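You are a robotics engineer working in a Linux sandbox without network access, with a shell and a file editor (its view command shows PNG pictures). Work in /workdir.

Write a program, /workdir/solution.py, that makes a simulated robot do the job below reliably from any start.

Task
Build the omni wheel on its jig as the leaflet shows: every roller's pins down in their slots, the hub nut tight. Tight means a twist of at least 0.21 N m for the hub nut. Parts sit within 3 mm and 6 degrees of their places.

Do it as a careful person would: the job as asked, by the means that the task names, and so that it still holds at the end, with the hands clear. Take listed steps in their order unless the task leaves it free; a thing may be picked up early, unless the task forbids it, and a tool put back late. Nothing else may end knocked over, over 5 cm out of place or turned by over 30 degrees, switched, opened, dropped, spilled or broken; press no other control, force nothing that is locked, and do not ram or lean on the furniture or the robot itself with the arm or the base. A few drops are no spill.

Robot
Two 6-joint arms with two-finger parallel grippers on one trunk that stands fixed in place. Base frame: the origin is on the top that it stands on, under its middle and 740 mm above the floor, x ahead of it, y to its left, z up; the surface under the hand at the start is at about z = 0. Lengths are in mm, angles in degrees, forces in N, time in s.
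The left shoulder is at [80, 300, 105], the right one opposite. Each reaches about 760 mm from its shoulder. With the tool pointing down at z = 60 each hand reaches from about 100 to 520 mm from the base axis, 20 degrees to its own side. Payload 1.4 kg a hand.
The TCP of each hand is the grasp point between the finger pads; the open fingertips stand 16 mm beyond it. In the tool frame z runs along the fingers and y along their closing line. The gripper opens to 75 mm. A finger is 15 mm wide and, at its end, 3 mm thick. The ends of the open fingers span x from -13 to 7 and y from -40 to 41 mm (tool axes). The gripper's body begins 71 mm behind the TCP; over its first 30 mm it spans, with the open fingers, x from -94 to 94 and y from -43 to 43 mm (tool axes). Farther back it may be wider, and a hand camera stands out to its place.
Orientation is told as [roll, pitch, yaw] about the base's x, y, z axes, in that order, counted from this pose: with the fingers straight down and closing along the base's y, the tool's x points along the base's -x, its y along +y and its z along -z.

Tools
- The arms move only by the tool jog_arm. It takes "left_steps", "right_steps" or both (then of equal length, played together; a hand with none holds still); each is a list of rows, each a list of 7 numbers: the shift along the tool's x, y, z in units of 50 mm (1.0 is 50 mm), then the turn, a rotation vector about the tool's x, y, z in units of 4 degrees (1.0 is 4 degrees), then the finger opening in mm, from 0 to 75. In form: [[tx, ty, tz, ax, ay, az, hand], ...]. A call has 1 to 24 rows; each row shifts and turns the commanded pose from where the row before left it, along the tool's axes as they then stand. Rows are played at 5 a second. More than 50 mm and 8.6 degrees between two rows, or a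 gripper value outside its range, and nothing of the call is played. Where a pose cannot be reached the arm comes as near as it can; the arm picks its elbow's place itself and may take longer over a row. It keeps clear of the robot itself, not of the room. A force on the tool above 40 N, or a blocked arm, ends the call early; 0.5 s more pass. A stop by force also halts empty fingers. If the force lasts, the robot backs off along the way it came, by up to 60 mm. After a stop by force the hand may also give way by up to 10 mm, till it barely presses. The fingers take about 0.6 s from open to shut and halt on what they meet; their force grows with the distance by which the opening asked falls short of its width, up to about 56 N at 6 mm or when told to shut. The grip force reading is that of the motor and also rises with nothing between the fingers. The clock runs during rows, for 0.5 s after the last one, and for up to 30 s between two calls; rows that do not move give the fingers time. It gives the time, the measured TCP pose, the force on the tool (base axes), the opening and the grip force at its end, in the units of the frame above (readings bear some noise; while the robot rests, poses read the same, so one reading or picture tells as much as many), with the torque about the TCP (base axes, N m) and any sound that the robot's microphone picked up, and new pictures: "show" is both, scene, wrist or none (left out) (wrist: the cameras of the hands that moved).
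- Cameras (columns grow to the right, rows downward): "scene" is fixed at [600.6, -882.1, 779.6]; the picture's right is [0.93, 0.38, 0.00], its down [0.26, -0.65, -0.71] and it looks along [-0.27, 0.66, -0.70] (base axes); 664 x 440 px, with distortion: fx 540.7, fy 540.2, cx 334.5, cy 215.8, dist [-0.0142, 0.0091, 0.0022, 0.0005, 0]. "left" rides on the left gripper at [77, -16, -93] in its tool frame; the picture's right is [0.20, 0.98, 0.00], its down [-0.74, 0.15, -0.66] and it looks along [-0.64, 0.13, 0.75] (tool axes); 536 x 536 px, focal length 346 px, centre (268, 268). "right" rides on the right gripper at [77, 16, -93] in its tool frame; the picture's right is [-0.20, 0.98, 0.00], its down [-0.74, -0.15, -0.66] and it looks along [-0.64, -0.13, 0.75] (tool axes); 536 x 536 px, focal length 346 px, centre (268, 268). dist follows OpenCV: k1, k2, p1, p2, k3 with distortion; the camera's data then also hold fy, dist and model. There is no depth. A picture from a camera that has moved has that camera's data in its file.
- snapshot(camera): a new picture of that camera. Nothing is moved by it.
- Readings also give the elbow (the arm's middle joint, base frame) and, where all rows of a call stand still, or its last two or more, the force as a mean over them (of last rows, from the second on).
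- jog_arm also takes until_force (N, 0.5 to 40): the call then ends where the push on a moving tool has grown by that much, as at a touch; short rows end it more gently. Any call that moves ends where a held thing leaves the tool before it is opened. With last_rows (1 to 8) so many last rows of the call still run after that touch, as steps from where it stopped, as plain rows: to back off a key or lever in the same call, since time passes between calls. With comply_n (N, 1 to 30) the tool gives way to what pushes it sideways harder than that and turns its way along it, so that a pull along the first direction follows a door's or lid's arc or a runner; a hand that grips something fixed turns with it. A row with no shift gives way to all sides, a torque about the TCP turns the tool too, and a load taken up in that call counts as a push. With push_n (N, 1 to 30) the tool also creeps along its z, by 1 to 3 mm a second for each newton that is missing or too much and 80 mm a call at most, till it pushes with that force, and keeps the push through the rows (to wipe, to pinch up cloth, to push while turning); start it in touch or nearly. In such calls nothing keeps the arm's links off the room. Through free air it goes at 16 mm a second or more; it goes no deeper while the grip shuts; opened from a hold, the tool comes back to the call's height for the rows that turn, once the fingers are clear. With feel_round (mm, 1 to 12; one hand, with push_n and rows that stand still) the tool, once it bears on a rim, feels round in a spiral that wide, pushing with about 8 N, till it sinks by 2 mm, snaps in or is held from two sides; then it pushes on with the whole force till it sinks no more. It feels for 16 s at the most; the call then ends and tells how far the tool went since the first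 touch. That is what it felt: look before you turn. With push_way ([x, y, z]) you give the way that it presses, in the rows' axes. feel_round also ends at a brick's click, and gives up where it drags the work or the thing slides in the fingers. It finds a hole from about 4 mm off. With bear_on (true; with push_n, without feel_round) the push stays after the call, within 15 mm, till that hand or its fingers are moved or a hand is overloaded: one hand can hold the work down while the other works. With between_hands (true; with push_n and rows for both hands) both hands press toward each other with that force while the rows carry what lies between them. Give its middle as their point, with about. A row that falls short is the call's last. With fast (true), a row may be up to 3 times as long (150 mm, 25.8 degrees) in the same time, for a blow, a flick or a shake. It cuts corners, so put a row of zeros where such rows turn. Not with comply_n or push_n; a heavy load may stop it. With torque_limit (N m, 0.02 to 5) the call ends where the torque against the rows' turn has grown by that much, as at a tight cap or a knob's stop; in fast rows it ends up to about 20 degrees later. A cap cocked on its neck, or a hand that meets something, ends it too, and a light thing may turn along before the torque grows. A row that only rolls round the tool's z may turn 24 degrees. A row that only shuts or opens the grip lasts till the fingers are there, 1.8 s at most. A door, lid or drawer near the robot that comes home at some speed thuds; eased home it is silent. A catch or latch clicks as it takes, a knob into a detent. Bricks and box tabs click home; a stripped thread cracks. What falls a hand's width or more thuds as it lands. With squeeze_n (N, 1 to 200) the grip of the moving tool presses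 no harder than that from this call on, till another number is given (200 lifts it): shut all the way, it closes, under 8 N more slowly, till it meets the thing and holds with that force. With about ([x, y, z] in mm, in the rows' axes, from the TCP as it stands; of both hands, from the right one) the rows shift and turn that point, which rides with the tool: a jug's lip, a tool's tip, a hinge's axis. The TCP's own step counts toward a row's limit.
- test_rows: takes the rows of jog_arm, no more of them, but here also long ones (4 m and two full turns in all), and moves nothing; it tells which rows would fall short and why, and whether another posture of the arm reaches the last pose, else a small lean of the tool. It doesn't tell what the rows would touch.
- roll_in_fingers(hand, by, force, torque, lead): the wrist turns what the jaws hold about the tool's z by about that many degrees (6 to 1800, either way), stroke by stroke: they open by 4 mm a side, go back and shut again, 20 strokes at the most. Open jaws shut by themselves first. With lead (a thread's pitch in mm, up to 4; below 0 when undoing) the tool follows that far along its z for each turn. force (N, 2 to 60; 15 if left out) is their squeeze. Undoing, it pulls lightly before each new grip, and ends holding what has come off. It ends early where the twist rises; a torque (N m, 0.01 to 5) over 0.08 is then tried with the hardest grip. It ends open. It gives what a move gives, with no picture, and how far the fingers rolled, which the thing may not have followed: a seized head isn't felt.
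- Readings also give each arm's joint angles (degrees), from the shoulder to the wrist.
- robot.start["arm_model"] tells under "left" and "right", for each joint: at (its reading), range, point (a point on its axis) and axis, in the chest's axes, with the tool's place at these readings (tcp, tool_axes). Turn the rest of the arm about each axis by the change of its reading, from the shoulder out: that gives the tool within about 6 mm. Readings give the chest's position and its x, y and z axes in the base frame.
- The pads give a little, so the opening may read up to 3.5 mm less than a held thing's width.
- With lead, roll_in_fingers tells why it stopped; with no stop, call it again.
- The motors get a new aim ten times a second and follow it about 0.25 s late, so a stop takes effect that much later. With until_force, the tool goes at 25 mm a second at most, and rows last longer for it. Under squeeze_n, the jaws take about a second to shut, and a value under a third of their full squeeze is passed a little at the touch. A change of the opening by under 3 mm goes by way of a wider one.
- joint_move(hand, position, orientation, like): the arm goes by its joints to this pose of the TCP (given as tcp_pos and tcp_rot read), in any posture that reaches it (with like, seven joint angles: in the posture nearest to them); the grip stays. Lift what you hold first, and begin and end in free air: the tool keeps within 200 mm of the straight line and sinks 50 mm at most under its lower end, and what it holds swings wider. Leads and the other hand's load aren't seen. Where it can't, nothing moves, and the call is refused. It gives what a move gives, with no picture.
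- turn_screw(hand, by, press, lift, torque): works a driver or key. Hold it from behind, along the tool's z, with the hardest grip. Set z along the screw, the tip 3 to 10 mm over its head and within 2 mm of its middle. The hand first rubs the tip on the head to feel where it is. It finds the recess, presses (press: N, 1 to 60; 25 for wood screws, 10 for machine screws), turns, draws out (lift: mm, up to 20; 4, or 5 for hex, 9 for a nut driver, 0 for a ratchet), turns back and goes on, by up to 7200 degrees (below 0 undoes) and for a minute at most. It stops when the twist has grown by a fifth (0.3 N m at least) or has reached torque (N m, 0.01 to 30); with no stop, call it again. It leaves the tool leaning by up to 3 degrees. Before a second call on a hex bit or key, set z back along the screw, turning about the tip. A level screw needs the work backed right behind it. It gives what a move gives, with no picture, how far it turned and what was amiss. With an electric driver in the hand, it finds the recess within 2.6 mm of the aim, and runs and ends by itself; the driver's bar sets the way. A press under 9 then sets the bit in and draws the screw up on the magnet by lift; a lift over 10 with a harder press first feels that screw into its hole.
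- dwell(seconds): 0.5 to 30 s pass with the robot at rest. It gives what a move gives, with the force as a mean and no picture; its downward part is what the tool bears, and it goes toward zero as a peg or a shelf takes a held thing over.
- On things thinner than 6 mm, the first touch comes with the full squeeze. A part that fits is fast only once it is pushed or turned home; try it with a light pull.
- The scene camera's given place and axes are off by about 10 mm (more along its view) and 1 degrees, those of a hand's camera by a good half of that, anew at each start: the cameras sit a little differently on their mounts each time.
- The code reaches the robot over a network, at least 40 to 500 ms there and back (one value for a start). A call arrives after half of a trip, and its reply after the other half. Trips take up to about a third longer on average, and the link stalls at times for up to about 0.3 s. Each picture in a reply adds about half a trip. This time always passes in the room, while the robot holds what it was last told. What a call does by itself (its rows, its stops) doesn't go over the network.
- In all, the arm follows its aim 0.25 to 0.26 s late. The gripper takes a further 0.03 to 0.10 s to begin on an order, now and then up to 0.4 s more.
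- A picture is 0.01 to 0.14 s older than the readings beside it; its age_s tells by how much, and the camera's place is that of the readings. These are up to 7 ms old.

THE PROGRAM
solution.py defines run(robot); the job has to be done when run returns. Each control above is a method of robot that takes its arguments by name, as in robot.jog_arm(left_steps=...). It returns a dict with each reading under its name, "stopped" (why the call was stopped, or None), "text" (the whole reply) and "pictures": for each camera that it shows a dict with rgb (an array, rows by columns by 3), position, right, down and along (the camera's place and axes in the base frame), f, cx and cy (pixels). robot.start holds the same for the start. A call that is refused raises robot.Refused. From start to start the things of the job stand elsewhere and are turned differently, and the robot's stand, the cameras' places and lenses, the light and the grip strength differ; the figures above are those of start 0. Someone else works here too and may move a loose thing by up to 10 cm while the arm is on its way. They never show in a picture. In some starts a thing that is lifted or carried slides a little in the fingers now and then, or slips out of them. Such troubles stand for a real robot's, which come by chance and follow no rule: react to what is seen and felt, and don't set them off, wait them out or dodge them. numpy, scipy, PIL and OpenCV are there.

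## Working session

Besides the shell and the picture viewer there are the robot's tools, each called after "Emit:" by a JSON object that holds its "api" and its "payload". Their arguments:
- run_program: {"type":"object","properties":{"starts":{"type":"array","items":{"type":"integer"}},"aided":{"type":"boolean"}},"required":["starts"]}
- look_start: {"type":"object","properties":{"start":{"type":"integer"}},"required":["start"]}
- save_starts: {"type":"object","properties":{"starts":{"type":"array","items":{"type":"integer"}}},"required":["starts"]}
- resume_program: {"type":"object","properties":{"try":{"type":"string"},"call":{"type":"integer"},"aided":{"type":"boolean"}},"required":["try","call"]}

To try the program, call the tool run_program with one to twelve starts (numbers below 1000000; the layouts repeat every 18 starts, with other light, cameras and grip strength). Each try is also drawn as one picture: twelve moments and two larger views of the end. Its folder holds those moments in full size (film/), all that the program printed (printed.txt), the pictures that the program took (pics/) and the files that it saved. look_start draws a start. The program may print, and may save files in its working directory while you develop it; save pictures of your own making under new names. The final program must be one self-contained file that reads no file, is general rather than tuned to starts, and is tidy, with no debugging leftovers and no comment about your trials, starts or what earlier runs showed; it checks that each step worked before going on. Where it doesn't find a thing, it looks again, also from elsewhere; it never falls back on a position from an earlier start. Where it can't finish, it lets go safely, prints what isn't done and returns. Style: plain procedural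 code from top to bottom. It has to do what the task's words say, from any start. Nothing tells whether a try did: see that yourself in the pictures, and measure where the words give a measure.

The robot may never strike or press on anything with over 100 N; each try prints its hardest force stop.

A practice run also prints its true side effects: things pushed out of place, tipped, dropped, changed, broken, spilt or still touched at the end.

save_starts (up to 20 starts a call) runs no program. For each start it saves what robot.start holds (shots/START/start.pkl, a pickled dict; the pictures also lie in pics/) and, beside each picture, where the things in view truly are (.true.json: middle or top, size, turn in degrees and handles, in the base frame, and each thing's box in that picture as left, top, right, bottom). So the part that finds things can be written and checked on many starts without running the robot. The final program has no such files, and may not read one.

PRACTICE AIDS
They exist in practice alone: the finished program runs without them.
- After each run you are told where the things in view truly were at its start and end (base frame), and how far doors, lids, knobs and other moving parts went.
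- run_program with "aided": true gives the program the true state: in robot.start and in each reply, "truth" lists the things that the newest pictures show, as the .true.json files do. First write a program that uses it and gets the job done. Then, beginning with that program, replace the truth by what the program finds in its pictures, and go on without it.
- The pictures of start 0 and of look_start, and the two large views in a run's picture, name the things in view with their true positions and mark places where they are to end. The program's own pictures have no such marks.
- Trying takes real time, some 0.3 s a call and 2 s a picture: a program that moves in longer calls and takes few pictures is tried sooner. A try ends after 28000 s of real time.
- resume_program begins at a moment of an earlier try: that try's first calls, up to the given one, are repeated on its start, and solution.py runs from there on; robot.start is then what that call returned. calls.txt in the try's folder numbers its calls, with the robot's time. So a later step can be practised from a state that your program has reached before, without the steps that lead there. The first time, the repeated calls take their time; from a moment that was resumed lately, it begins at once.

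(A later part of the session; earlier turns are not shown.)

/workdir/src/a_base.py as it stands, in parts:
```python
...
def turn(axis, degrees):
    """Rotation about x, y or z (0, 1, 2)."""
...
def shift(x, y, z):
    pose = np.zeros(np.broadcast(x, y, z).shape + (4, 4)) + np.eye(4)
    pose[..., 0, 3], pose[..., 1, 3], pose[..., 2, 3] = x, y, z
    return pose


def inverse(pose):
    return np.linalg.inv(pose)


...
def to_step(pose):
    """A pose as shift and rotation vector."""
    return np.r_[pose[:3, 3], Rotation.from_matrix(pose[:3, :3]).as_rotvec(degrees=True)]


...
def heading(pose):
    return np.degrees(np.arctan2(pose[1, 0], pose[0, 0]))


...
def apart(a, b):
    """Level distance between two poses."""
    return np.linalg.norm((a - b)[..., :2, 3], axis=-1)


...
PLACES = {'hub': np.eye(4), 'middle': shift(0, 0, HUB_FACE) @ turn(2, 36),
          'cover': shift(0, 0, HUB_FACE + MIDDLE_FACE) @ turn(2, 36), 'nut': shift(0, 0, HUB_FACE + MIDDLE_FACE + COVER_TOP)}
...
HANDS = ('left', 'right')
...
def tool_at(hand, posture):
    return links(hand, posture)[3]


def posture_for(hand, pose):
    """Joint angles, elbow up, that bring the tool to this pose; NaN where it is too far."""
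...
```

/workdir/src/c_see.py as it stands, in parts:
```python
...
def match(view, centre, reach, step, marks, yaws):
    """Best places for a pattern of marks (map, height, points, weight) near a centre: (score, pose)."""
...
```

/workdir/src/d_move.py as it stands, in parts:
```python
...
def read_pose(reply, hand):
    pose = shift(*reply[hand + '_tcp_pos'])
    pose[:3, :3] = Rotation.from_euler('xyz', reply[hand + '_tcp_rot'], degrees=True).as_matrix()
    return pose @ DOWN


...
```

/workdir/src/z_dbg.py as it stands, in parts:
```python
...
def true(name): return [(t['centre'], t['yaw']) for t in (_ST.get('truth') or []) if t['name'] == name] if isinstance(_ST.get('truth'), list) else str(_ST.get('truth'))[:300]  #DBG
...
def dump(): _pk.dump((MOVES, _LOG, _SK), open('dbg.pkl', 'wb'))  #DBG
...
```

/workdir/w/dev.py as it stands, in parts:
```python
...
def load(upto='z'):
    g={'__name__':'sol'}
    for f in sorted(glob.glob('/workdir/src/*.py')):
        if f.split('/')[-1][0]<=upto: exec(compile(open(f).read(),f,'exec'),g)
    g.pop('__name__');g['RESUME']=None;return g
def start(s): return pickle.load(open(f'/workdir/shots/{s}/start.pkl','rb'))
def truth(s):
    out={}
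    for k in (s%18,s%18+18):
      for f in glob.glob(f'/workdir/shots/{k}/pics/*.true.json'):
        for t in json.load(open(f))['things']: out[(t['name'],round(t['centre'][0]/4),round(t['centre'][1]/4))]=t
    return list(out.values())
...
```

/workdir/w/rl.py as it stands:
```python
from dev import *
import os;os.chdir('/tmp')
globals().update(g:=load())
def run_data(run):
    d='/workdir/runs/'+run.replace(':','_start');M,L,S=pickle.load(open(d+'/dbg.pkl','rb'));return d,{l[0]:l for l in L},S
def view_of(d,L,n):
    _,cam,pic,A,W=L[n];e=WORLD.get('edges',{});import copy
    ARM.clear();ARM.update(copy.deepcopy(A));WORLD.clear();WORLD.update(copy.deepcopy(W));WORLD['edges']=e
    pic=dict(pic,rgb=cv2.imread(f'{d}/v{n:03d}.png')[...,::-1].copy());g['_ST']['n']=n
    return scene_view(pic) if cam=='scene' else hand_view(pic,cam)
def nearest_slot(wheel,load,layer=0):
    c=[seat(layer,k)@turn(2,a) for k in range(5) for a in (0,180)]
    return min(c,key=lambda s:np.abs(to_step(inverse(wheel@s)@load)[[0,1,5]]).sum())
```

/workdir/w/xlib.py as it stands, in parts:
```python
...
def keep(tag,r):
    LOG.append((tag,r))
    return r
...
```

```bash
cd /workdir/w; cat > t46.py <<'EOF'
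# true tool pose against the read one, from sights of things with known places
from t32 import *
import glob,re
OUT={}
for dd in sorted(glob.glob('/workdir/runs/01[56]_start*')):
    d=dd;M,L,S=pickle.load(open(d+'/dbg.pkl','rb'));L={l[0]:l for l in L};s=int(re.findall(r'start(\d+)',d)[0]);T=truth(s)
    def tp(name): return [shift(*t['centre'][:2],0)@turn(2,t['yaw']) for t in T if t['name']==name]
    rows=[];hub=tp('wheel hub')[0]
    for n,(_,cam,pic,A,W) in L.items():
        if cam not in HANDS: continue
        tool=tool_at(cam,A[cam]['motors']+A[cam]['offset'])
        for tag,px,pose in S.get(n,[]):
            w=tag.split();k=w[0]
            if 'NONE' in tag: continue
            seen=inverse(tool)@pose
            if k==W['stage'] and W['wheel'] is not None and apart(pose,W['wheel'])<20 and float(w[-1])>.75:
                c=hub@PLACES[k]@turn(2,np.arange(0,360,36));P=min(c,key=lambda c:abs(heading(inverse(c)@pose)));kind='W'
            elif k in('middle','cover','nut') and A[cam]['held'] is None and pose[2,3]<20:
                P=tp({'middle':'middle spoke plate','cover':'cover plate','nut':'hub nut'}[k])
                if not P or apart(P[0],pose)>45: continue
                P=min(P[0]@turn(2,np.arange(0,360,36)),key=lambda c:abs(heading(inverse(c)@pose)));kind=k
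            elif re.match(r'r\d',k) and float(k[1:])>.8 and pose[2,3]<35:
                c=tp('roller');P=min(c,key=lambda c:apart(c,pose))@shift(0,0,16);kind='r'
                if apart(P,pose)>40: continue
            else: continue
            rows.append((n,cam,kind,A[cam]['motors'],A[cam]['offset'],seen,P,A[cam]['held'] is not None))
    OUT[s]=rows
pickle.dump(OUT,open('/workdir/w/sights.pkl','wb'))
for s in (1,26,2):
    last=None
    for n,h,kind,m,o,seen,P,held in OUT[s]:
        if kind in('r','nut') or (last is not None and np.abs(m-last).max()<15): continue
        last=m;true=P@inverse(seen);read=tool_at(h,m);R=turn(2,-m[0])[:3,:3]
        print(s,n,h[0],kind[0],m.round(),'dp',R@(true-read)[:3,3],'dr',R@Rotation.from_matrix(true[:3,:3]@read[:3,:3].T).as_rotvec(degrees=True),'dq',posture_for(h,true)-m)
EOF
python3 t46.py | cut -c1-200
```

```text
1 3 r W [  4.0  -6.0 112.0  66.0  -2.0  74.0] dp [ 1.2 -0.3  4.3] dr [-0.3 -3.3 -1.2] dq [ 0.2 -3.0  1.9 -2.2  0.5  1.3]
1 4 r W [13.0  5.0 92.0 75.0 -1.0 29.0] dp [1.8 2.1 2.8] dr [-0.0 -3.6 -1.1] dq [ 0.4 -3.0  2.6 -3.2  0.3  1.5]
1 5 r W [ 26.0  18.0  86.0  75.0  -0.0 -30.0] dp [2.4 6.6 0.2] dr [-0.2 -3.8 -1.1] dq [ 1.1 -3.0  3.4 -4.2  0.3  2.2]
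1 6 r W [ 31.0   7.0  94.0  79.0  -0.0 -78.0] dp [1.3 8.4 2.0] dr [-0.1 -3.8 -1.1] dq [ 1.7 -2.9  2.8 -3.6  0.2  2.7]
1 13 r W [ 9.0 15.0 96.0 72.0 -0.0  7.0] dp [ 2.3  2.4 -0.5] dr [ 0.0 -3.8 -1.0] dq [ 0.3 -3.1  3.2 -4.0 -0.0  1.3]
1 23 r W [29.0 16.0 97.0 71.0 -0.0 -6.0] dp [ 2.7  7.7 -0.8] dr [-0.4 -3.7  0.0] dq [ 1.5 -2.8  3.0 -3.9  0.3  1.5]
1 32 r W [ 20.0  24.0  86.0  74.0  -0.0 -53.0] dp [1.8 7.4 0.3] dr [-0.1 -3.7 -0.6] dq [ 1.2 -3.0  3.7 -4.3  0.1  1.8]
1 42 r W [18.0 23.0 88.0 73.0  1.0 54.0] dp [2.2 3.4 0.2] dr [-0.3 -3.7 -0.1] dq [ 0.7 -3.0  3.5 -4.2  0.3  0.8]
1 52 r W [ 29.0  -0.0 115.0  69.0  -0.0 -80.0] dp [1.8 8.1 1.9] dr [-0.3 -3.7 -0.3] dq [ 2.0 -3.0  2.3 -3.0  0.3  2.4]
1 60 r W [ 32.0  -3.0 104.0  75.0   1.0 -95.0] dp [0.8 8.2 3.5] dr [ 0.2 -3.9 -0.9] dq [ 1.8 -3.1  2.5 -3.2  0.1  2.7]
1 61 l m [-25.0  27.0  71.0  81.0   0.0  32.0] dp [ 2.5 -1.6 -0.1] dr [ 1.7 -1.1 -1.1] dq [-1.1 -0.7  1.1 -1.5 -1.8  0.1]
1 62 r m [60.0 52.0 39.0 71.0 13.0 31.0] dp [ 7.0  9.9 -1.2] dr [-0.5 -3.1 -1.3] dq [ 1.4 -2.5  5.5 -5.5  1.4  2.4]
1 72 r W [  5.0  -5.0 106.0  74.0  -2.0  94.0] dp [-0.2  0.0  3.8] dr [-0.3 -4.0 -0.7] dq [ 0.2 -3.7  2.8 -3.1  0.4  0.9]
1 77 r W [18.0 11.0 84.0 80.0 -2.0 -1.0] dp [2.4 4.8 1.8] dr [-0.0 -3.6 -0.8] dq [ 0.8 -2.9  2.7 -3.6  0.2  1.6]
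1 89 r W [ 13.0  21.0  84.0  78.0  -0.0 -24.0] dp [ 2.2  5.4 -1.2] dr [-0.1 -3.7 -0.7] dq [ 0.8 -3.0  3.6 -4.3  0.1  1.5]
1 99 r W [ 33.0   5.0 104.0  72.0   3.0 -39.0] dp [ 2.7  8.1 -0.3] dr [-0.3 -3.6  0.2] dq [ 1.8 -2.6  2.5 -3.3  0.4  1.7]
1 109 r W [  7.0   7.0 101.0  75.0  -0.0  43.0] dp [ 2.7  0.9 -0.3] dr [ 0.1 -3.7  0.1] dq [ 0.1 -2.8  2.6 -3.5 -0.1  0.1]
1 118 r W [24.0 21.0 84.0 79.0 -0.0 24.0] dp [ 2.1  5.8 -1.6] dr [-0.3 -3.6  0.6] dq [ 1.2 -2.9  3.6 -4.3  0.3  0.6]
1 131 r W [ 26.0  20.0  86.0  78.0  -0.0 -82.0] dp [1.6 9.6 0.7] dr [-0.2 -3.5  0.3] dq [ 1.7 -3.0  3.7 -4.2  0.2  1.4]
1 138 r W [ 32.0  -3.0 104.0  75.0   1.0 -96.0] dp [1.3 8.6 3.7] dr [-0.2 -3.6  0.5] dq [ 2.0 -3.0  2.3 -2.9  0.4  1.5]
1 139 r c [   4.0   17.0   88.0   71.0    1.0 -101.0] dp [-0.6  1.8  2.4] dr [ 0.1 -3.9 -0.9] dq [ 0.3 -3.6  4.5 -4.8  0.0  1.2]
1 140 r c [-6.0 35.0 71.0 73.0  1.0 19.0] dp [ 3.5 -3.0 -1.1] dr [ 0.3 -3.5 -1.0] dq [-0.6 -2.9  4.4 -5.0 -0.2  0.4]
1 143 r W [ 19.0  14.0  83.0  82.0  -1.0 -10.0] dp [ 3.1  5.6 -0.1] dr [-0.1 -3.6  0.5] dq [ 1.1 -2.7  2.9 -3.8  0.2  0.5]
1 161 r W [15.0 12.0 87.0 81.0  1.0 33.0] dp [ 2.7  2.3 -0.4] dr [ 0.0 -3.7  0.6] dq [ 0.5 -2.8  3.0 -3.9  0.0 -0.1]
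1 166 r W [  24.0    7.0   90.0   87.0   -5.0 -101.0] dp [0.8 6.1 1.1] dr [-0.2 -3.7  0.1] dq [ 1.3 -3.3  3.4 -3.9  0.2  1.2]
1 167 r W [14.0  9.0 94.0 79.0  5.0 79.0] dp [1.8 1.4 0.9] dr [ 0.1 -3.9  3.6] dq [ 0.3 -2.9  3.0 -4.2 -0.1 -3.3]
1 168 r W [  24.0    7.0   96.0   81.0   -5.0 -101.0] dp [0.8 6.6 1.4] dr [ 0.0 -3.7  3.3] dq [ 1.3 -3.5  3.6 -3.5  0.1 -2.0]
26 4 r W [17.0 20.0 68.0 83.0 -1.0 32.0] dp [-1.7 -7.5 -3.5] dr [-0.5  4.8 -2.7] dq [-1.1  4.4 -5.1  5.6  0.7  1.6]
26 5 r W [ 27.0  21.0  79.0  73.0   1.0 -30.0] dp [-4.5 -9.2 -2.9] dr [-0.3  5.0 -2.7] dq [-1.4  4.3 -5.0  5.7  0.4  1.3]
26 6 r W [ 31.0   7.0  90.0  75.0   2.0 -80.0] dp [ -7.5 -10.1  -5.5] dr [-0.4  4.7 -2.7] dq [-1.5  3.2 -2.6  4.2  0.5  1.2]
26 14 r W [27.0 25.0 85.0 66.0 -1.0 16.0] dp [-2.9 -9.6 -1.3] dr [-0.9  4.9 -2.4] dq [-1.2  4.1 -5.0  5.8  1.0  1.2]
26 27 r W [ 18.0  26.0  82.0  68.0  -0.0 -30.0] dp [-2.9 -6.5 -1.0] dr [-0.6  4.9 -3.0] dq [-0.9  4.6 -5.9  6.3  0.7  2.0]
26 37 r W [  9.0  12.0 101.0  63.0  -1.0  35.0] dp [ 1.5 -5.7 -1.4] dr [-1.0  5.2 -0.9] dq [-0.6  5.0 -5.5  5.6  1.0  0.3]
26 47 r W [ 34.0   9.0 104.0  63.0   0.0 -47.0] dp [ -8.4 -12.9  -1.3] dr [-0.5  5.3  1.0] dq [-1.9  3.0 -2.7  5.0  0.5 -3.0]
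26 56 r W [15.0 24.0 85.0 67.0 -1.0 78.0] dp [-1.1 -5.9 -4.3] dr [-1.2  5.1 -0.0] dq [-0.4  4.8 -6.2  6.6  1.2 -0.4]
26 63 r W [11.0  0.0 95.0 72.0 -2.0 95.0] dp [ 0.4 -5.6 -9.2] dr [-0.8  5.5 -1.2] dq [-0.5  4.6 -3.8  4.7  0.9  0.5]
26 64 r m [44.0  3.0 98.0 66.0 -2.0 99.0] dp [ -6.7 -19.5 -12.7] dr [-0.9  5.5 -2.3] dq [-2.8  3.1 -1.7  4.1  1.0 -0.7]
26 65 r m [ 56.0  25.0  81.0  69.0  -1.0 -25.0] dp [-11.5 -18.8  -4.8] dr [-1.0  5.6 -2.3] dq [-2.5  3.2 -2.9  5.2  1.1 -0.3]
26 68 r W [ 12.0   8.0  87.0  80.0  -3.0 104.0] dp [-1.1 -8.3 -6.0] dr [-0.5  4.9 -1.4] dq [-1.1  3.9 -3.8  4.7  0.6  0.3]
26 132 r W [ 30.0  17.0  74.0  84.0  -1.0 -65.0] dp [-6.0 -9.5 -3.3] dr [-0.6  4.9 -1.9] dq [-1.3  3.7 -3.9  5.1  0.6  0.5]
26 138 r W [ 13.0   7.0  89.0  77.0  -1.0 104.0] dp [-1.3 -6.3 -6.7] dr [-0.7  5.1 -1.6] dq [-0.7  4.1 -3.9  4.9  0.8  0.9]
26 155 r W [ 23.0  27.0  75.0  74.0  -0.0 -59.0] dp [-5.2 -7.2 -3.5] dr [-0.8  5.2 -1.8] dq [-0.8  4.5 -5.5  6.2  0.9  1.0]
26 187 r W [12.0 28.0 74.0 82.0 -1.0  5.0] dp [ 5.7 -4.4  0.7] dr [-1.2  4.8  2.0] dq [ 0.2  6.6 -9.0  7.2  1.4 -1.7]
26 190 l W [-61.0  48.0  36.0  65.0  -2.0  33.0] dp [-8.0  4.2 -8.1] dr [-1.0  2.7  5.5] dq [ 0.2  2.8 -4.4  4.6 -1.8 -5.0]
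26 191 l W [-64.0  52.0  31.0  74.0  -3.0  83.0] dp [-9.6  5.4 -9.1] dr [-0.9  2.8  5.6] dq [ 0.3  4.5 -7.6  6.2 -1.2 -5.2]
2 4 l W [-14.0  21.0  70.0  81.0   1.0 -30.0] dp [-1.4  7.9 -4.0] dr [ 0.2  5.2 -0.5] dq [ 1.1  5.1 -6.1  6.1 -0.1  1.6]
2 5 l W [-26.0  24.0  77.0  72.0  -1.0  30.0] dp [-3.6 10.8 -4.4] dr [ 0.3  5.3 -0.5] dq [ 1.4  4.5 -5.2  5.9 -0.2  1.9]
2 6 l W [-31.0  20.0  75.0  84.0   0.0  80.0] dp [-4.6 12.5 -4.9] dr [-0.1  5.1 -0.3] dq [ 2.0  3.9 -4.0  5.2 -0.1  2.3]
2 12 l W [-13.0   9.0 103.0  52.0  -1.0  -3.0] dp [-1.1  8.9 -5.7] dr [-0.0  5.4 -0.3] dq [ 1.5  4.8 -4.9  5.4  0.4  1.8]
2 25 l W [-30.0   8.0 104.0  53.0   2.0  13.0] dp [-7.4 15.3 -6.6] dr [ 0.3  5.5 -2.9] dq [ 2.4  3.7 -3.1  5.1  0.7  5.3]
2 40 l W [-21.0  26.0  81.0  68.0  -0.0 -50.0] dp [-3.6 12.5 -4.0] dr [ 0.2  5.4 -1.4] dq [ 1.6  4.9 -6.0  6.5 -0.2  3.0]
2 51 l W [-22.0   1.0 111.0  64.0  12.0  98.0] dp [-4.0  8.8 -5.4] dr [-0.0  4.9  1.2] dq [ 1.7  3.9 -3.1  4.2 -0.1  0.5]
2 60 l W [ -11.0   18.0   92.0   64.0    1.0 -108.0] dp [-3.6  9.8 -6.8] dr [-0.2  5.3  1.7] dq [ 1.5  3.9 -4.3  5.7  0.2 -0.2]
2 67 l W [-10.0  -2.0  99.0  70.0   2.0 -96.0] dp [-2.3  4.9 -9.5] dr [0.1 5.4 2.5] dq [ 0.6  3.7 -2.6  4.3 -0.5 -1.9]
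2 68 l m [   6.0   32.0   66.0   61.0    2.0 -102.0] dp [ -0.6  -0.3 -14.2] dr [-0.3  5.4 -0.7] dq [ 0.2  5.9 -7.9  7.5  0.6  0.7]
2 69 l m [ 1.0 51.0 39.0 65.0  3.0  7.0] dp [ -4.1   1.9 -12.6] dr [-0.1  5.6 -0.4] dq [0.3 nan nan nan 0.3 0.6]
2 78 l W [-13.0  21.0  72.0  82.0   0.0 -46.0] dp [-1.8  7.2 -2.9] dr [0.3 4.9 2.5] dq [ 1.1  4.3 -5.0  5.6 -0.4 -1.4]
2 83 l W [-13.0  10.0  85.0  79.0   0.0 -92.0] dp [-2.5  9.3 -6.8] dr [-0.1  5.2  2.8] dq [ 1.6  3.7 -3.2  4.7 -0.0 -1.3]
2 97 l W [-12.0   1.0 107.0  56.0  -3.0 -36.0] dp [-3.1  7.8 -7.1] dr [-0.2  5.4  2.7] dq [ 1.5  4.2 -3.3  4.5 -0.1 -1.2]
2 107 l W [-28.0  25.0  78.0  73.0   1.0 -16.0] dp [-0.8 13.8 -3.4] dr [0.2 5.3 1.9] dq [ 2.1  5.2 -6.2  6.3 -0.3  0.2]
2 115 l W [-33.0   9.0  99.0  69.0  -1.0  50.0] dp [-2.7 10.8 -4.8] dr [0.1 5.3 2.3] dq [ 2.0  4.7 -4.0  4.6 -0.2 -0.3]
2 124 l W [-15.0  24.0  77.0  74.0   1.0 -75.0] dp [-1.7 14.6 -5.4] dr [-0.1  5.4  3.6] dq [ 2.2  4.5 -5.4  6.3 -0.0 -1.4]
2 132 l W [-14.0  18.0  86.0  64.0  10.0  35.0] dp [-4.0  8.4 -5.6] dr [0.0 5.3 3.8] dq [ 1.3  4.2 -4.5  5.2 -0.5 -2.4]
2 139 l W [-28.0  22.0  69.0  83.0   0.0  46.0] dp [-2.1 12.8 -4.6] dr [0.0 5.1 3.7] dq [ 2.1  5.4 -6.3  6.0 -0.2 -1.5]
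2 140 l c [-58.0  34.0  59.0  82.0   0.0  48.0] dp [-10.7  18.4 -10.3] dr [ 0.4  6.3 -0.9] dq [ 2.3  4.0 -3.6  5.9 -0.4  3.2]
2 141 l c [-53.0  37.0  68.0  71.0  -0.0   7.0] dp [-11.2  18.5  -7.7] dr [ 0.6  6.0 -1.0] dq [ 2.1  4.0 -4.0  6.0 -0.6  3.1]
2 144 l W [-29.0   9.0  89.0  77.0   0.0  98.0] dp [-4.3  9.3 -8.3] dr [-0.1  5.3  3.4] dq [ 1.6  4.4 -3.8  4.6 -0.0 -1.8]
2 155 r W [51.0 40.0 48.0 69.0 -3.0 84.0] dp [3.6 4.3 1.7] dr [-0.2 -2.2  3.3] dq [ 0.1 -0.8  1.8 -3.0 -1.2 -3.0]
2 156 r W [52.0 39.0 50.0 59.0 -2.0 33.0] dp [5.9 3.1 2.3] dr [ 0.1 -2.0  3.5] dq [-0.1 -0.0  0.3 -2.1 -2.0 -3.0]
2 157 r W [ 60.0  40.0  51.0  57.0   2.0 -32.0] dp [5.3 5.2 1.1] dr [ 0.0 -1.9  3.3] dq [ 0.2 -1.4  2.9 -3.4 -1.7 -2.6]
2 158 r W [ 61.0  38.0  47.0  71.0   3.0 -85.0] dp [4.9 6.5 0.9] dr [ 0.1 -2.2  3.1] dq [ 0.3 -2.6  5.0 -4.7 -1.2 -2.5]
2 162 r W [56.0 49.0 37.0 57.0  1.0  2.0] dp [4.8 9.4 2.3] dr [-0.0 -1.9  3.5] dq [ 0.6 -1.4  3.0 -3.5 -1.8 -2.3]
2 172 l W [-13.0  11.0  85.0  79.0  -0.0 -91.0] dp [-2.7  8.4 -7.5] dr [0.1 5.3 2.7] dq [ 1.3  3.8 -3.3  4.8 -0.3 -1.4]
2 173 l W [-29.0  12.0  90.0  73.0   0.0  84.0] dp [-4.6 11.3 -7.5] dr [-0.2  5.3  3.9] dq [ 1.9  4.6 -4.2  4.9  0.0 -2.0]
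2 174 l W [-14.0  10.0  91.0  73.0   0.0 -92.0] dp [-2.3  8.5 -7.0] dr [-0.0  5.3  3.8] dq [ 1.3  3.8 -3.4  4.9 -0.2 -2.5]
```

View /workdir/w/a.png

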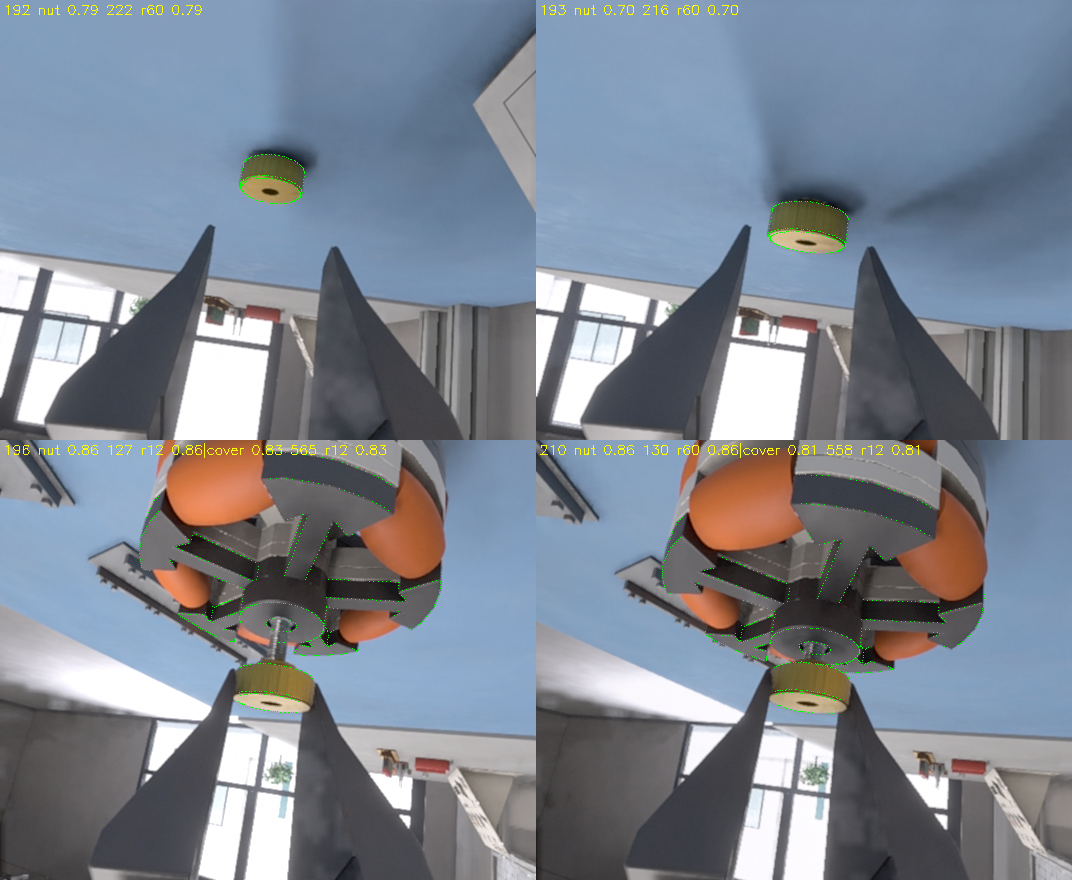

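```bash
cd /workdir/w; cat > t47.py <<'EOF'
from t32 import *
OUT=pickle.load(open('/workdir/w/sights.pkl','rb'));FIT={}
def true_tool(h,m,x,model):
    if model==0: return shift(*x[6:9])@tool_at(h,m+x[:6])
    return tool_at(h,np.nan_to_num(posture_for(h,shift(*x[6:9])@tool_at(h,m)),nan=30)+x[:6])
for s,rows in sorted(OUT.items()):
  for h in HANDS:
    R=[r for r in rows if r[1]==h and not r[7] and r[3][2]>42];keep=[]
    for r in R:
        if all(np.abs(r[3]-k[3]).max()>6 or r[2]!=k[2] for k in keep): keep.append(r)
    if len(keep)<8: continue
    m=np.array([r[3] for r in keep]);seen=np.array([r[5] for r in keep]);P=np.array([r[6] for r in keep]);full=np.array([r[2] in('W','middle','cover') for r in keep])
    yaw=np.array([r[2]=='W' and abs(r[6][2,3])<1 for r in keep])
    def res(x,model,parts=False):
        E=inverse(P)@true_tool(h,m,x,model)@seen;dp=(true_tool(h,m,x,model)@seen-P)[:,:3,3];dr=Rotation.from_matrix(E[:,:3,:3]).as_rotvec(degrees=True)
        if parts: return dp,dr[full]
        return np.r_[dp.ravel(),dr[full,:2].ravel()/.4,dr[yaw,2]/1.5,x[:6]/3,x[6:]/40]
    o=f'{s:2d} {h[0]} n{len(keep):2d}'
    for model in (0,1):
        r=least_squares(res,np.zeros(9),args=(model,),loss='soft_l1');dp,dr=res(r.x,model,True);FIT[s,h,model]=r.x
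        o+=f' | c{r.cost:4.0f} med {np.median(np.linalg.norm(dp,axis=1)):.1f} {r.x}'
    st=start(s) if os.path.exists(f'/workdir/shots/{s}') else start(s%18);q0=posture_for(h,read_pose(st,h))
    print(o,'err0',(true_tool(h,q0,FIT[s,h,0],0)-tool_at(h,q0))[:3,3],tool_at(h,q0)[:3,3].round())
pickle.dump(FIT,open('/workdir/w/fits.pkl','wb'))
EOF
python3 t47.py
```

```text
 1 r n37 | c  68 med 2.1 [  0.0  -0.1   0.8  -4.3   0.1   0.6 -13.1  -0.0   4.8] | c  69 med 2.1 [  0.0  -0.2   0.7  -4.1   0.1   0.7 -12.6   0.1   4.1] err0 [ 1.8  0.4 -0.9] [ 393.0 -295.0  128.0]
 2 l n32 | c  86 med 2.4 [-0.3 -0.3  1.8  3.8 -0.1  0.2 22.9  2.9  0.4] | c  88 med 2.1 [-0.3 -0.5  1.6  4.2 -0.3  0.2 23.8  2.8 -1.8] err0 [-0.2  2.1 -0.5] [397.0 295.0 110.0]
 3 l n44 | c 348 med 3.0 [ 1.2  0.7 -0.7  6.1  1.0 -0.6 20.6 -1.4 -5.2] | c 362 med 3.5 [ 1.5  1.0 -0.2  5.3  0.8 -0.5 18.2 -2.8 -1.0] err0 [-1.8  1.9 -0.4] [397.0 295.0 110.0]
 5 l n15 | c  30 med 2.1 [  0.3  -0.1   0.6  -3.2   0.4   0.5 -12.7  -2.5   1.8] | c  30 med 2.1 [  0.3  -0.1   0.5  -3.1   0.4   0.5 -12.5  -2.5   1.3] err0 [-1.7 -1.4 -2.5] [392.0 295.0 122.0]
 5 r n10 | c  11 med 1.0 [ 0.1  0.4 -0.1  0.7 -0.6  0.8  3.9 -4.7  1.2] | c  11 med 1.0 [ 0.0  0.4 -0.1  0.6 -0.6  0.8  3.9 -4.5  1.4] err0 [ 1.4 -2.5  0.0] [ 387.0 -221.0  125.0]
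 6 r n42 | c  62 med 1.8 [  0.3  -0.0   0.1  -3.6  -0.2   1.7 -14.8  -2.6   2.1] | c  62 med 1.8 [  0.3  -0.1   0.1  -3.5  -0.1   1.6 -14.3  -2.3   1.7] err0 [-0.3  0.9 -0.8] [ 393.0 -296.0  128.0]
 7 l n30 | c  86 med 2.9 [-0.0 -0.2  1.2 -2.3  0.8 -6.2 -4.4  5.8  2.9] | c  86 med 2.9 [-0.0 -0.2  1.2 -2.3  0.8 -6.2 -4.3  5.7  2.8] err0 [ 0.9 -1.7 -1.9] [396.0 296.0 138.0]
 9 r n40 | c  81 med 2.2 [  0.3  -0.0  -0.2  -2.6  -0.3   0.6 -11.6  -2.2  -0.1] | c  81 med 2.2 [  0.3  -0.1  -0.2  -2.5  -0.2   0.6 -11.3  -1.9  -0.4] err0 [ 0.0  0.8 -1.1] [ 394.0 -295.0  125.0]
11 r n28 | c  57 med 2.0 [ 0.6 -0.2  0.4  4.9  0.9  5.8 21.2 -4.7 -4.3] | c  57 med 2.0 [ 0.6 -0.4  0.3  5.1  1.1  5.7 22.0 -4.2 -6.0] err0 [-0.4  0.5 -0.1] [ 398.0 -296.0  127.0]
12 r n40 | c  78 med 2.2 [  0.3   0.1  -0.6  -3.7   0.8  -1.7 -17.9   3.1   0.0] | c  78 med 2.2 [  0.4   0.0  -0.6  -3.5   1.0  -1.6 -17.1   2.8  -0.4] err0 [-0.1  1.4 -0.9] [ 396.0 -296.0  129.0]
14 r n41 | c  93 med 2.3 [-0.2 -0.5 -0.3  2.8 -0.1 -0.1  9.2  1.6 -6.5] | c  94 med 2.3 [-0.2 -0.6 -0.2  2.7 -0.1 -0.1  9.4  1.8 -6.3] err0 [ 3.2 10.2 -1.8] [ 161.0 -540.0  124.0]
15 l n 9 | c  14 med 1.8 [-0.3  0.2 -0.2 -0.3 -1.7 -1.9 -3.1  0.0 -0.2] | c  14 med 1.8 [-0.3  0.2 -0.2 -0.3 -1.7 -1.9 -3.1  0.0 -0.2] err0 [-0.6  1.1 -0.9] [387.0 221.0 122.0]
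15 r n12 | c  27 med 2.7 [ 0.1 -0.5 -0.0  2.1  1.3  1.3  5.9  2.8 -5.4] | c  27 med 2.7 [ 0.1 -0.5 -0.0  2.2  1.3  1.2  6.0  3.0 -5.9] err0 [-2.9  0.2 -1.1] [ 397.0 -295.0  124.0]
16 r n41 | c  91 med 2.1 [-0.3  0.0  0.5  0.1 -1.1 -3.0  2.7  1.9  1.8] | c  91 med 2.1 [-0.2  0.0  0.5  0.1 -1.1 -3.0  2.7  1.8  1.7] err0 [ 0.5  1.2 -0.3] [ 397.0 -296.0  124.0]
21 l n43 | c 105 med 2.5 [ 0.5  0.2 -0.1  5.9  0.8 -1.1 23.9 -0.2 -5.6] | c 108 med 2.3 [ 0.5  0.0 -0.0  6.1  0.6 -1.1 25.2 -0.5 -6.6] err0 [-0.3 -0.3 -0.6] [397.0 295.0 110.0]
22 l n37 | c  81 med 2.5 [-0.3 -0.1  0.3  2.6 -0.1  1.6 12.3  0.6 -2.3] | c  82 med 2.5 [-0.3 -0.2  0.2  2.7 -0.2  1.6 12.5  0.6 -2.9] err0 [ 0.3  0.4 -0.4] [398.0 295.0 118.0]
23 l n19 | c  44 med 2.7 [  0.3  -0.0   1.0  -3.6   0.4   0.6 -12.9  -1.2   4.2] | c  44 med 2.7 [  0.3  -0.1   1.0  -3.7   0.3   0.6 -12.6  -1.1   4.4] err0 [-1.5  0.0 -2.0] [392.0 295.0 122.0]
23 r n23 | c  67 med 1.7 [-0.5 -0.0  0.7  0.4 -0.7  0.8  2.3 -0.5  1.8] | c  67 med 1.7 [-0.5 -0.0  0.7  0.4 -0.7  0.8  2.4 -0.5  1.7] err0 [-1.5 -1.9 -0.1] [ 388.0 -221.0  125.0]
25 l n39 | c 123 med 2.8 [-0.0  0.1  0.2 -1.5  0.7 -5.9 -5.7  6.4  0.8] | c 123 med 2.8 [-0.0  0.1  0.2 -1.5  0.7 -5.9 -5.7  6.3  0.7] err0 [ 0.1 -0.3 -1.4] [396.0 295.0 138.0]
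26 r n28 | c  68 med 2.3 [ 0.4 -0.5  0.3  5.3  0.8  2.5 22.8 -1.0 -6.0] | c  73 med 2.6 [ 0.4 -0.6 -0.1  5.9  1.0  2.5 23.8 -0.8 -9.0] err0 [-0.7  0.2  0.3] [ 398.0 -295.0  128.0]
28 l n36 | c  95 med 2.7 [-0.1 -0.0  1.0  2.6 -0.0  0.6 15.4  0.9 -0.1] | c  94 med 2.6 [-0.1 -0.2  1.1  2.7 -0.1  0.6 15.8  0.8 -0.6] err0 [ 0.4  0.9 -1.0] [398.0 296.0 113.0]
29 r n36 | c  95 med 2.4 [ 0.5 -0.1 -0.2  5.6  1.0  5.8 21.4 -3.7 -6.6] | c  95 med 2.3 [ 0.5 -0.3 -0.4  5.9  1.2  5.7 22.2 -3.3 -8.6] err0 [-0.9  0.7  0.0] [ 398.0 -296.0  127.0]
30 r n48 | c  85 med 1.9 [  0.3   0.0  -0.3  -3.9   0.9  -1.4 -17.3   2.9   0.5] | c  86 med 1.9 [  0.4  -0.0  -0.2  -3.8   1.0  -1.3 -16.5   2.7   0.7] err0 [ 0.1  1.5 -1.1] [ 396.0 -296.0  129.0]
31 r n37 | c  64 med 1.8 [ 0.5 -0.4 -0.2  1.9  1.4 -2.5  6.7  2.9 -5.0] | c  64 med 1.8 [ 0.5 -0.4 -0.2  1.9  1.4 -2.6  6.8  2.9 -5.1] err0 [-0.6 -0.3 -0.5] [ 398.0 -296.0  124.0]
33 l n31 | c  58 med 2.0 [-0.4  0.2 -1.1  0.6 -1.7 -1.7 -2.7  0.3 -4.7] | c  58 med 1.9 [-0.4  0.2 -1.2  0.6 -1.7 -1.7 -2.8  0.3 -4.9] err0 [ 0.0  1.6 -1.1] [297.0 244.0 131.0]
33 r n17 | c  39 med 2.4 [ 0.4  0.3 -0.7  2.2  1.6  1.6  6.0  1.0 -3.6] | c  39 med 2.4 [ 0.4  0.3 -0.6  2.2  1.6  1.6  6.1  1.1 -3.5] err0 [-0.6 -0.1 -0.9] [ 397.0 -295.0  124.0]
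35 l n39 | c  84 med 2.1 [-0.3  0.1 -0.1 -0.6 -1.9 -0.6 -3.0 -2.5  0.7] | c  84 med 2.1 [-0.3  0.1 -0.2 -0.6 -1.9 -0.6 -3.0 -2.4  0.7] err0 [0.3 1.0 0.2] [396.0 296.0 131.0]
36 r n20 | c  39 med 1.7 [-0.2  0.1 -1.1 -0.3 -1.7 -0.7 -6.0 -2.3 -2.5] | c  39 med 1.8 [-0.2  0.1 -1.1 -0.2 -1.7 -0.7 -6.1 -2.1 -2.7] err0 [-0.7  1.3  0.6] [ 396.0 -295.0  124.0]
```

```bash
cd /workdir/w; cat > t48.py <<'EOF'
from t32 import *
OUT=pickle.load(open('/workdir/w/sights.pkl','rb'));FIT=pickle.load(open('/workdir/w/fits.pkl','rb'))
HOME=np.array([0,25,74,81,0,0.])
def home_shift(h,o): return (tool_at(h,HOME)-tool_at(h,HOME+o))[:3,3]
D=np.array([FIT[k][6:]-home_shift(k[1],FIT[k][:6]) for k in FIT if k[2]==1]);print('shift rest',D.mean(0),D.std(0),'offsets',np.mean([FIT[k][:6] for k in FIT],0),np.std([FIT[k][:6] for k in FIT],0))
def true_tool(h,m,x): return tool_at(h,np.nan_to_num(posture_for(h,shift(*(home_shift(h,x[:6])+x[6:9]))@tool_at(h,m)),nan=30)+x[:6])
ALL=[];OLD=[]
for s,rows in sorted(OUT.items()):
  for h in HANDS:
    C=[r for r in rows if r[1]==h and r[2]=='W' and not r[4].any()][:4]
    R=[r for r in rows if r[1]==h and r[4].any() and r[3][2]>42 and not r[7]]
    if len(C)<2 or not R: continue
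    W0=C[0][6]
    def res(x):
        e=[to_step(inverse(r[6]@shift(x[9],x[10],0)@turn(2,x[11])@shift(0,0,55-r[6][2,3]))@true_tool(h,r[3],x)@r[5]@shift(0,0,55-r[6][2,3]))/[1,1,1,.4,.4,.4] for r in C]
        return np.concatenate(e+[x[:9]/[.4,.4,.6,4,3,4,1.5,1.5,1.5],x[9:]/50])
    r=least_squares(res,np.zeros(12));x=r.x
    e=np.array([(true_tool(h,r[3],x)@r[5]-r[6])[:3,3] for r in R]);e0=np.array([(tool_at(h,r[3]+r[4])@r[5]-r[6])[:3,3] for r in R]);ALL.append(e);OLD.append(e0)
    print(s,h[0],len(C),f'{r.cost:.1f}',x,'err p50,p95',np.percentile(np.hypot(*e[:,:2].T),[50,95]),'z',np.percentile(e[:,2],[5,50,95]),'old',np.percentile(np.hypot(*e0[:,:2].T),[50,95]),np.percentile(e0[:,2],[5,50,95]))
EOF
python3 t48.py
```

```text
shift rest [-0.4  0.5 -0.6] [1.1 1.1 0.6] offsets [ 0.1 -0.0  0.1  0.7  0.1 -0.1] [0.4 0.3 0.7 3.2 1.0 2.6]
1 r 4 2.9 [ 0.0  0.2 -0.1 -3.8  0.3  0.8 -0.1 -0.1 -0.4  0.1  1.0  0.3] err p50,p95 [2.6 5.5] z [-1.2  0.8  2.8] old [17.0 18.7] [-1.3  0.7  2.2]
2 l 3 1.7 [ 0.0  0.1  0.2  4.8 -0.1  0.3  0.0 -0.0 -0.9 -0.2 -3.0  0.2] err p50,p95 [4.8 7.9] z [-2.5  0.2  3.1] old [18.9 20.7] [-2.7  0.3  3.1]
2 r 4 5.7 [-0.0  0.3 -0.1 -2.2 -0.3 -0.6 -0.0 -0.0 -2.6 -2.3  1.2 -2.6] err p50,p95 [2.2 2.7] z [-3.6 -3.3 -3.0] old [10.8 11.4] [-2.0 -1.5 -1.0]
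3 l 3 2.9 [ 0.0  0.2  0.2  5.4  0.6 -1.5  0.1 -0.0 -0.5 -1.1 -1.5 -0.3] err p50,p95 [ 2.7 35.0] z [-2.3  0.4 67.7] old [23.0 29.6] [-1.9  0.9  4.4]
5 l 4 6.4 [-0.0  0.2  0.3 -3.2  0.4  0.7 -0.0  0.0 -2.6 -0.7  0.4 -2.3] err p50,p95 [1.4 2.7] z [-3.6 -1.9  2.0] old [11.6 13.3] [-3.8 -2.2  1.7]
5 r 4 5.2 [-0.0  0.3  0.1  0.6 -0.7  0.8  0.0  0.0 -0.2  0.0  1.9  0.4] err p50,p95 [2.2 4.3] z [-0.7  0.2  0.9] old [6.9 8.1] [-1.1  0.2  1.3]
6 r 4 2.1 [ 0.0  0.2 -0.1 -3.7 -0.2  1.7 -0.0 -0.0 -0.6  0.8 -0.9  0.2] err p50,p95 [1.7 3.3] z [-2.2  0.4  2.2] old [17.8 19.2] [-2.4  0.3  2.2]
7 l 4 5.9 [-0.0  0.3 -0.0 -1.7  0.8 -6.0 -0.0  0.0 -1.7 -0.6 -1.4 -0.2] err p50,p95 [2.8 4.5] z [-2.5 -0.1  4.0] old [14.0 16.8] [-2.4  0.0  3.4]
9 r 4 3.3 [ 0.0  0.3  0.0 -3.3 -0.3  0.2 -0.1 -0.1 -1.1  1.2  0.1  0.4] err p50,p95 [2.0 5.3] z [-2.7  0.2  1.5] old [15.2 17.6] [-3.4  0.3  1.8]
11 l 2 3.8 [ 0.0  0.1  0.1 -0.4 -2.3  1.9 -0.0 -0.0 -1.9  2.7 -6.5 -1.8] err p50,p95 [5.5 5.5] z [-0.8 -0.8 -0.8] old [7.9 7.9] [-0.8 -0.8 -0.8]
11 r 3 3.1 [-0.0  0.2  0.3  4.5  0.9  4.8  0.0  0.0 -0.3  3.7 -0.6  0.2] err p50,p95 [3.0 7.4] z [-3.0 -0.3  2.4] old [18.4 20.2] [-3.3 -0.3  2.0]
12 r 4 6.1 [ 0.0  0.4  0.1 -4.8  0.8 -1.7 -0.1 -0.0 -0.7  0.7 -0.3  0.2] err p50,p95 [2.4 5.3] z [-2.2  0.4  2.0] old [23.0 24.5] [-2.6  0.0  3.9]
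14 r 4 3.6 [-0.0  0.2  0.0  1.5 -0.1  0.3  0.0  0.0 -0.6  1.0 -1.4  0.2] err p50,p95 [2.8 4.9] z [-2.0  0.9  2.9] old [ 5.7 10.5] [-2.5  0.9  2.9]
15 l 4 6.0 [-0.0  0.4  0.3 -1.0 -1.8 -2.0  0.0  0.0 -0.4 -1.4 -4.1  0.2] err p50,p95 [5.0 8.6] z [-1.1  0.5  3.7] old [ 6.0 10.2] [-1.3  0.2  3.5]
15 r 4 7.4 [-0.0  0.4  0.3  1.1  1.4  1.3  0.0  0.0 -1.7  3.6 -2.5  0.4] err p50,p95 [2.6 3.2] z [-4.4 -4.0  0.2] old [3.6 3.8] [-4.9 -4.5 -0.4]
16 r 4 4.5 [-0.0  0.2  0.2  0.0 -1.0 -3.1  0.0  0.0 -0.4 -0.1 -0.4  0.2] err p50,p95 [2.1 3.9] z [-3.6  0.5  2.6] old [1.7 4.3] [-3.5  0.5  2.6]
21 l 4 7.2 [ 0.0  0.3  0.2  5.0  0.7 -0.9  0.1 -0.0 -0.6 -1.2 -2.8 -0.8] err p50,p95 [3.1 5.8] z [-1.8  0.7  3.8] old [21.5 26.5] [-1.8  0.6  3.6]
22 l 4 2.7 [ 0.0  0.2  0.3  2.1 -0.1  1.9  0.0 -0.0 -0.2  0.1 -3.0  0.2] err p50,p95 [3.4 5.1] z [-1.6  0.5  1.8] old [ 9.1 11.0] [-1.8  0.4  1.5]
23 l 4 6.0 [-0.0  0.3  0.3 -3.3  0.4  0.5 -0.0  0.0 -2.0 -1.3  0.1 -0.8] err p50,p95 [2.0 4.1] z [-3.1 -1.8  2.6] old [12.5 14.4] [-3.2 -1.9  2.4]
23 r 4 5.3 [-0.0  0.3  0.1  0.6 -0.7  0.7  0.0  0.0  0.5  0.6  1.9  0.3] err p50,p95 [1.5 4.4] z [-0.5  0.5  3.4] old [ 5.7 10.2] [-0.7  0.5  4.0]
25 l 4 5.2 [-0.0  0.2  0.2 -1.8  0.7 -6.1 -0.0  0.0 -1.0 -0.2 -1.1 -0.0] err p50,p95 [2.4 5.0] z [-2.6  0.7  5.1] old [10.8 12.9] [-2.6  0.5  4.6]
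26 r 3 2.9 [ 0.0  0.2  0.3  4.4  0.7  2.0  0.1 -0.0 -0.1  2.5  0.6  0.7] err p50,p95 [4.1 8.6] z [-1.7 -0.2  2.8] old [18.9 22.7] [-1.9 -0.1  2.9]
28 l 4 5.9 [ 0.0  0.4  0.3  2.6 -0.1  0.5  0.1 -0.0 -0.6 -0.6 -2.7  0.1] err p50,p95 [4.1 6.2] z [-2.3  0.5  3.7] old [11.7 15.4] [-2.0  0.5  3.0]
29 r 3 4.3 [-0.0  0.2  0.4  4.3  1.0  5.3  0.1  0.0 -0.1  3.7 -0.9  0.1] err p50,p95 [3.8 7.2] z [-3.2 -0.1  2.6] old [17.9 20.0] [-3.4 -0.3  2.5]
30 r 4 4.0 [ 0.0  0.2  0.1 -4.7  1.0 -1.3 -0.1 -0.0 -0.8  0.6 -1.0 -0.0] err p50,p95 [2.8 4.4] z [-1.7  0.3  1.7] old [21.2 22.8] [-2.0  0.3  2.0]
31 r 4 2.2 [ 0.0  0.0  0.3  0.9  1.3 -2.1  0.0 -0.0 -0.3  2.1 -1.2 -0.4] err p50,p95 [2.9 5.3] z [-1.5  0.5  2.4] old [6.5 8.7] [-1.3  0.4  2.3]
33 l 4 7.3 [-0.0  0.6  0.2 -1.2 -1.8 -1.9 -0.0  0.0 -0.7  2.9 -3.6  0.3] err p50,p95 [4.8 6.5] z [-0.8  0.4  2.6] old [ 8.1 10.6] [-1.2  0.3  4.0]
33 r 4 111.7 [-0.0  0.3  0.4  0.6  0.1  0.3 -0.0 -0.1 -0.1  0.0  0.1  0.3] err p50,p95 [3.8 6.0] z [-1.5  0.9  4.6] old [3.7 8.7] [-4.2 -2.7  0.3]
35 l 4 5.4 [-0.0  0.3  0.0 -1.3 -1.7 -0.3 -0.0  0.0  0.5 -0.6 -3.2 -0.0] err p50,p95 [3.4 5.3] z [-1.5  0.6  2.6] old [6.8 9.8] [-1.6  0.8  2.4]
36 r 4 3.1 [-0.0  0.2  0.1 -1.7 -1.8 -0.6 -0.0  0.0  0.1  0.3 -0.9  0.5] err p50,p95 [2.3 4.5] z [-2.8 -0.1  3.8] old [ 8.4 10.9] [-2.6 -0.0  3.8]
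```

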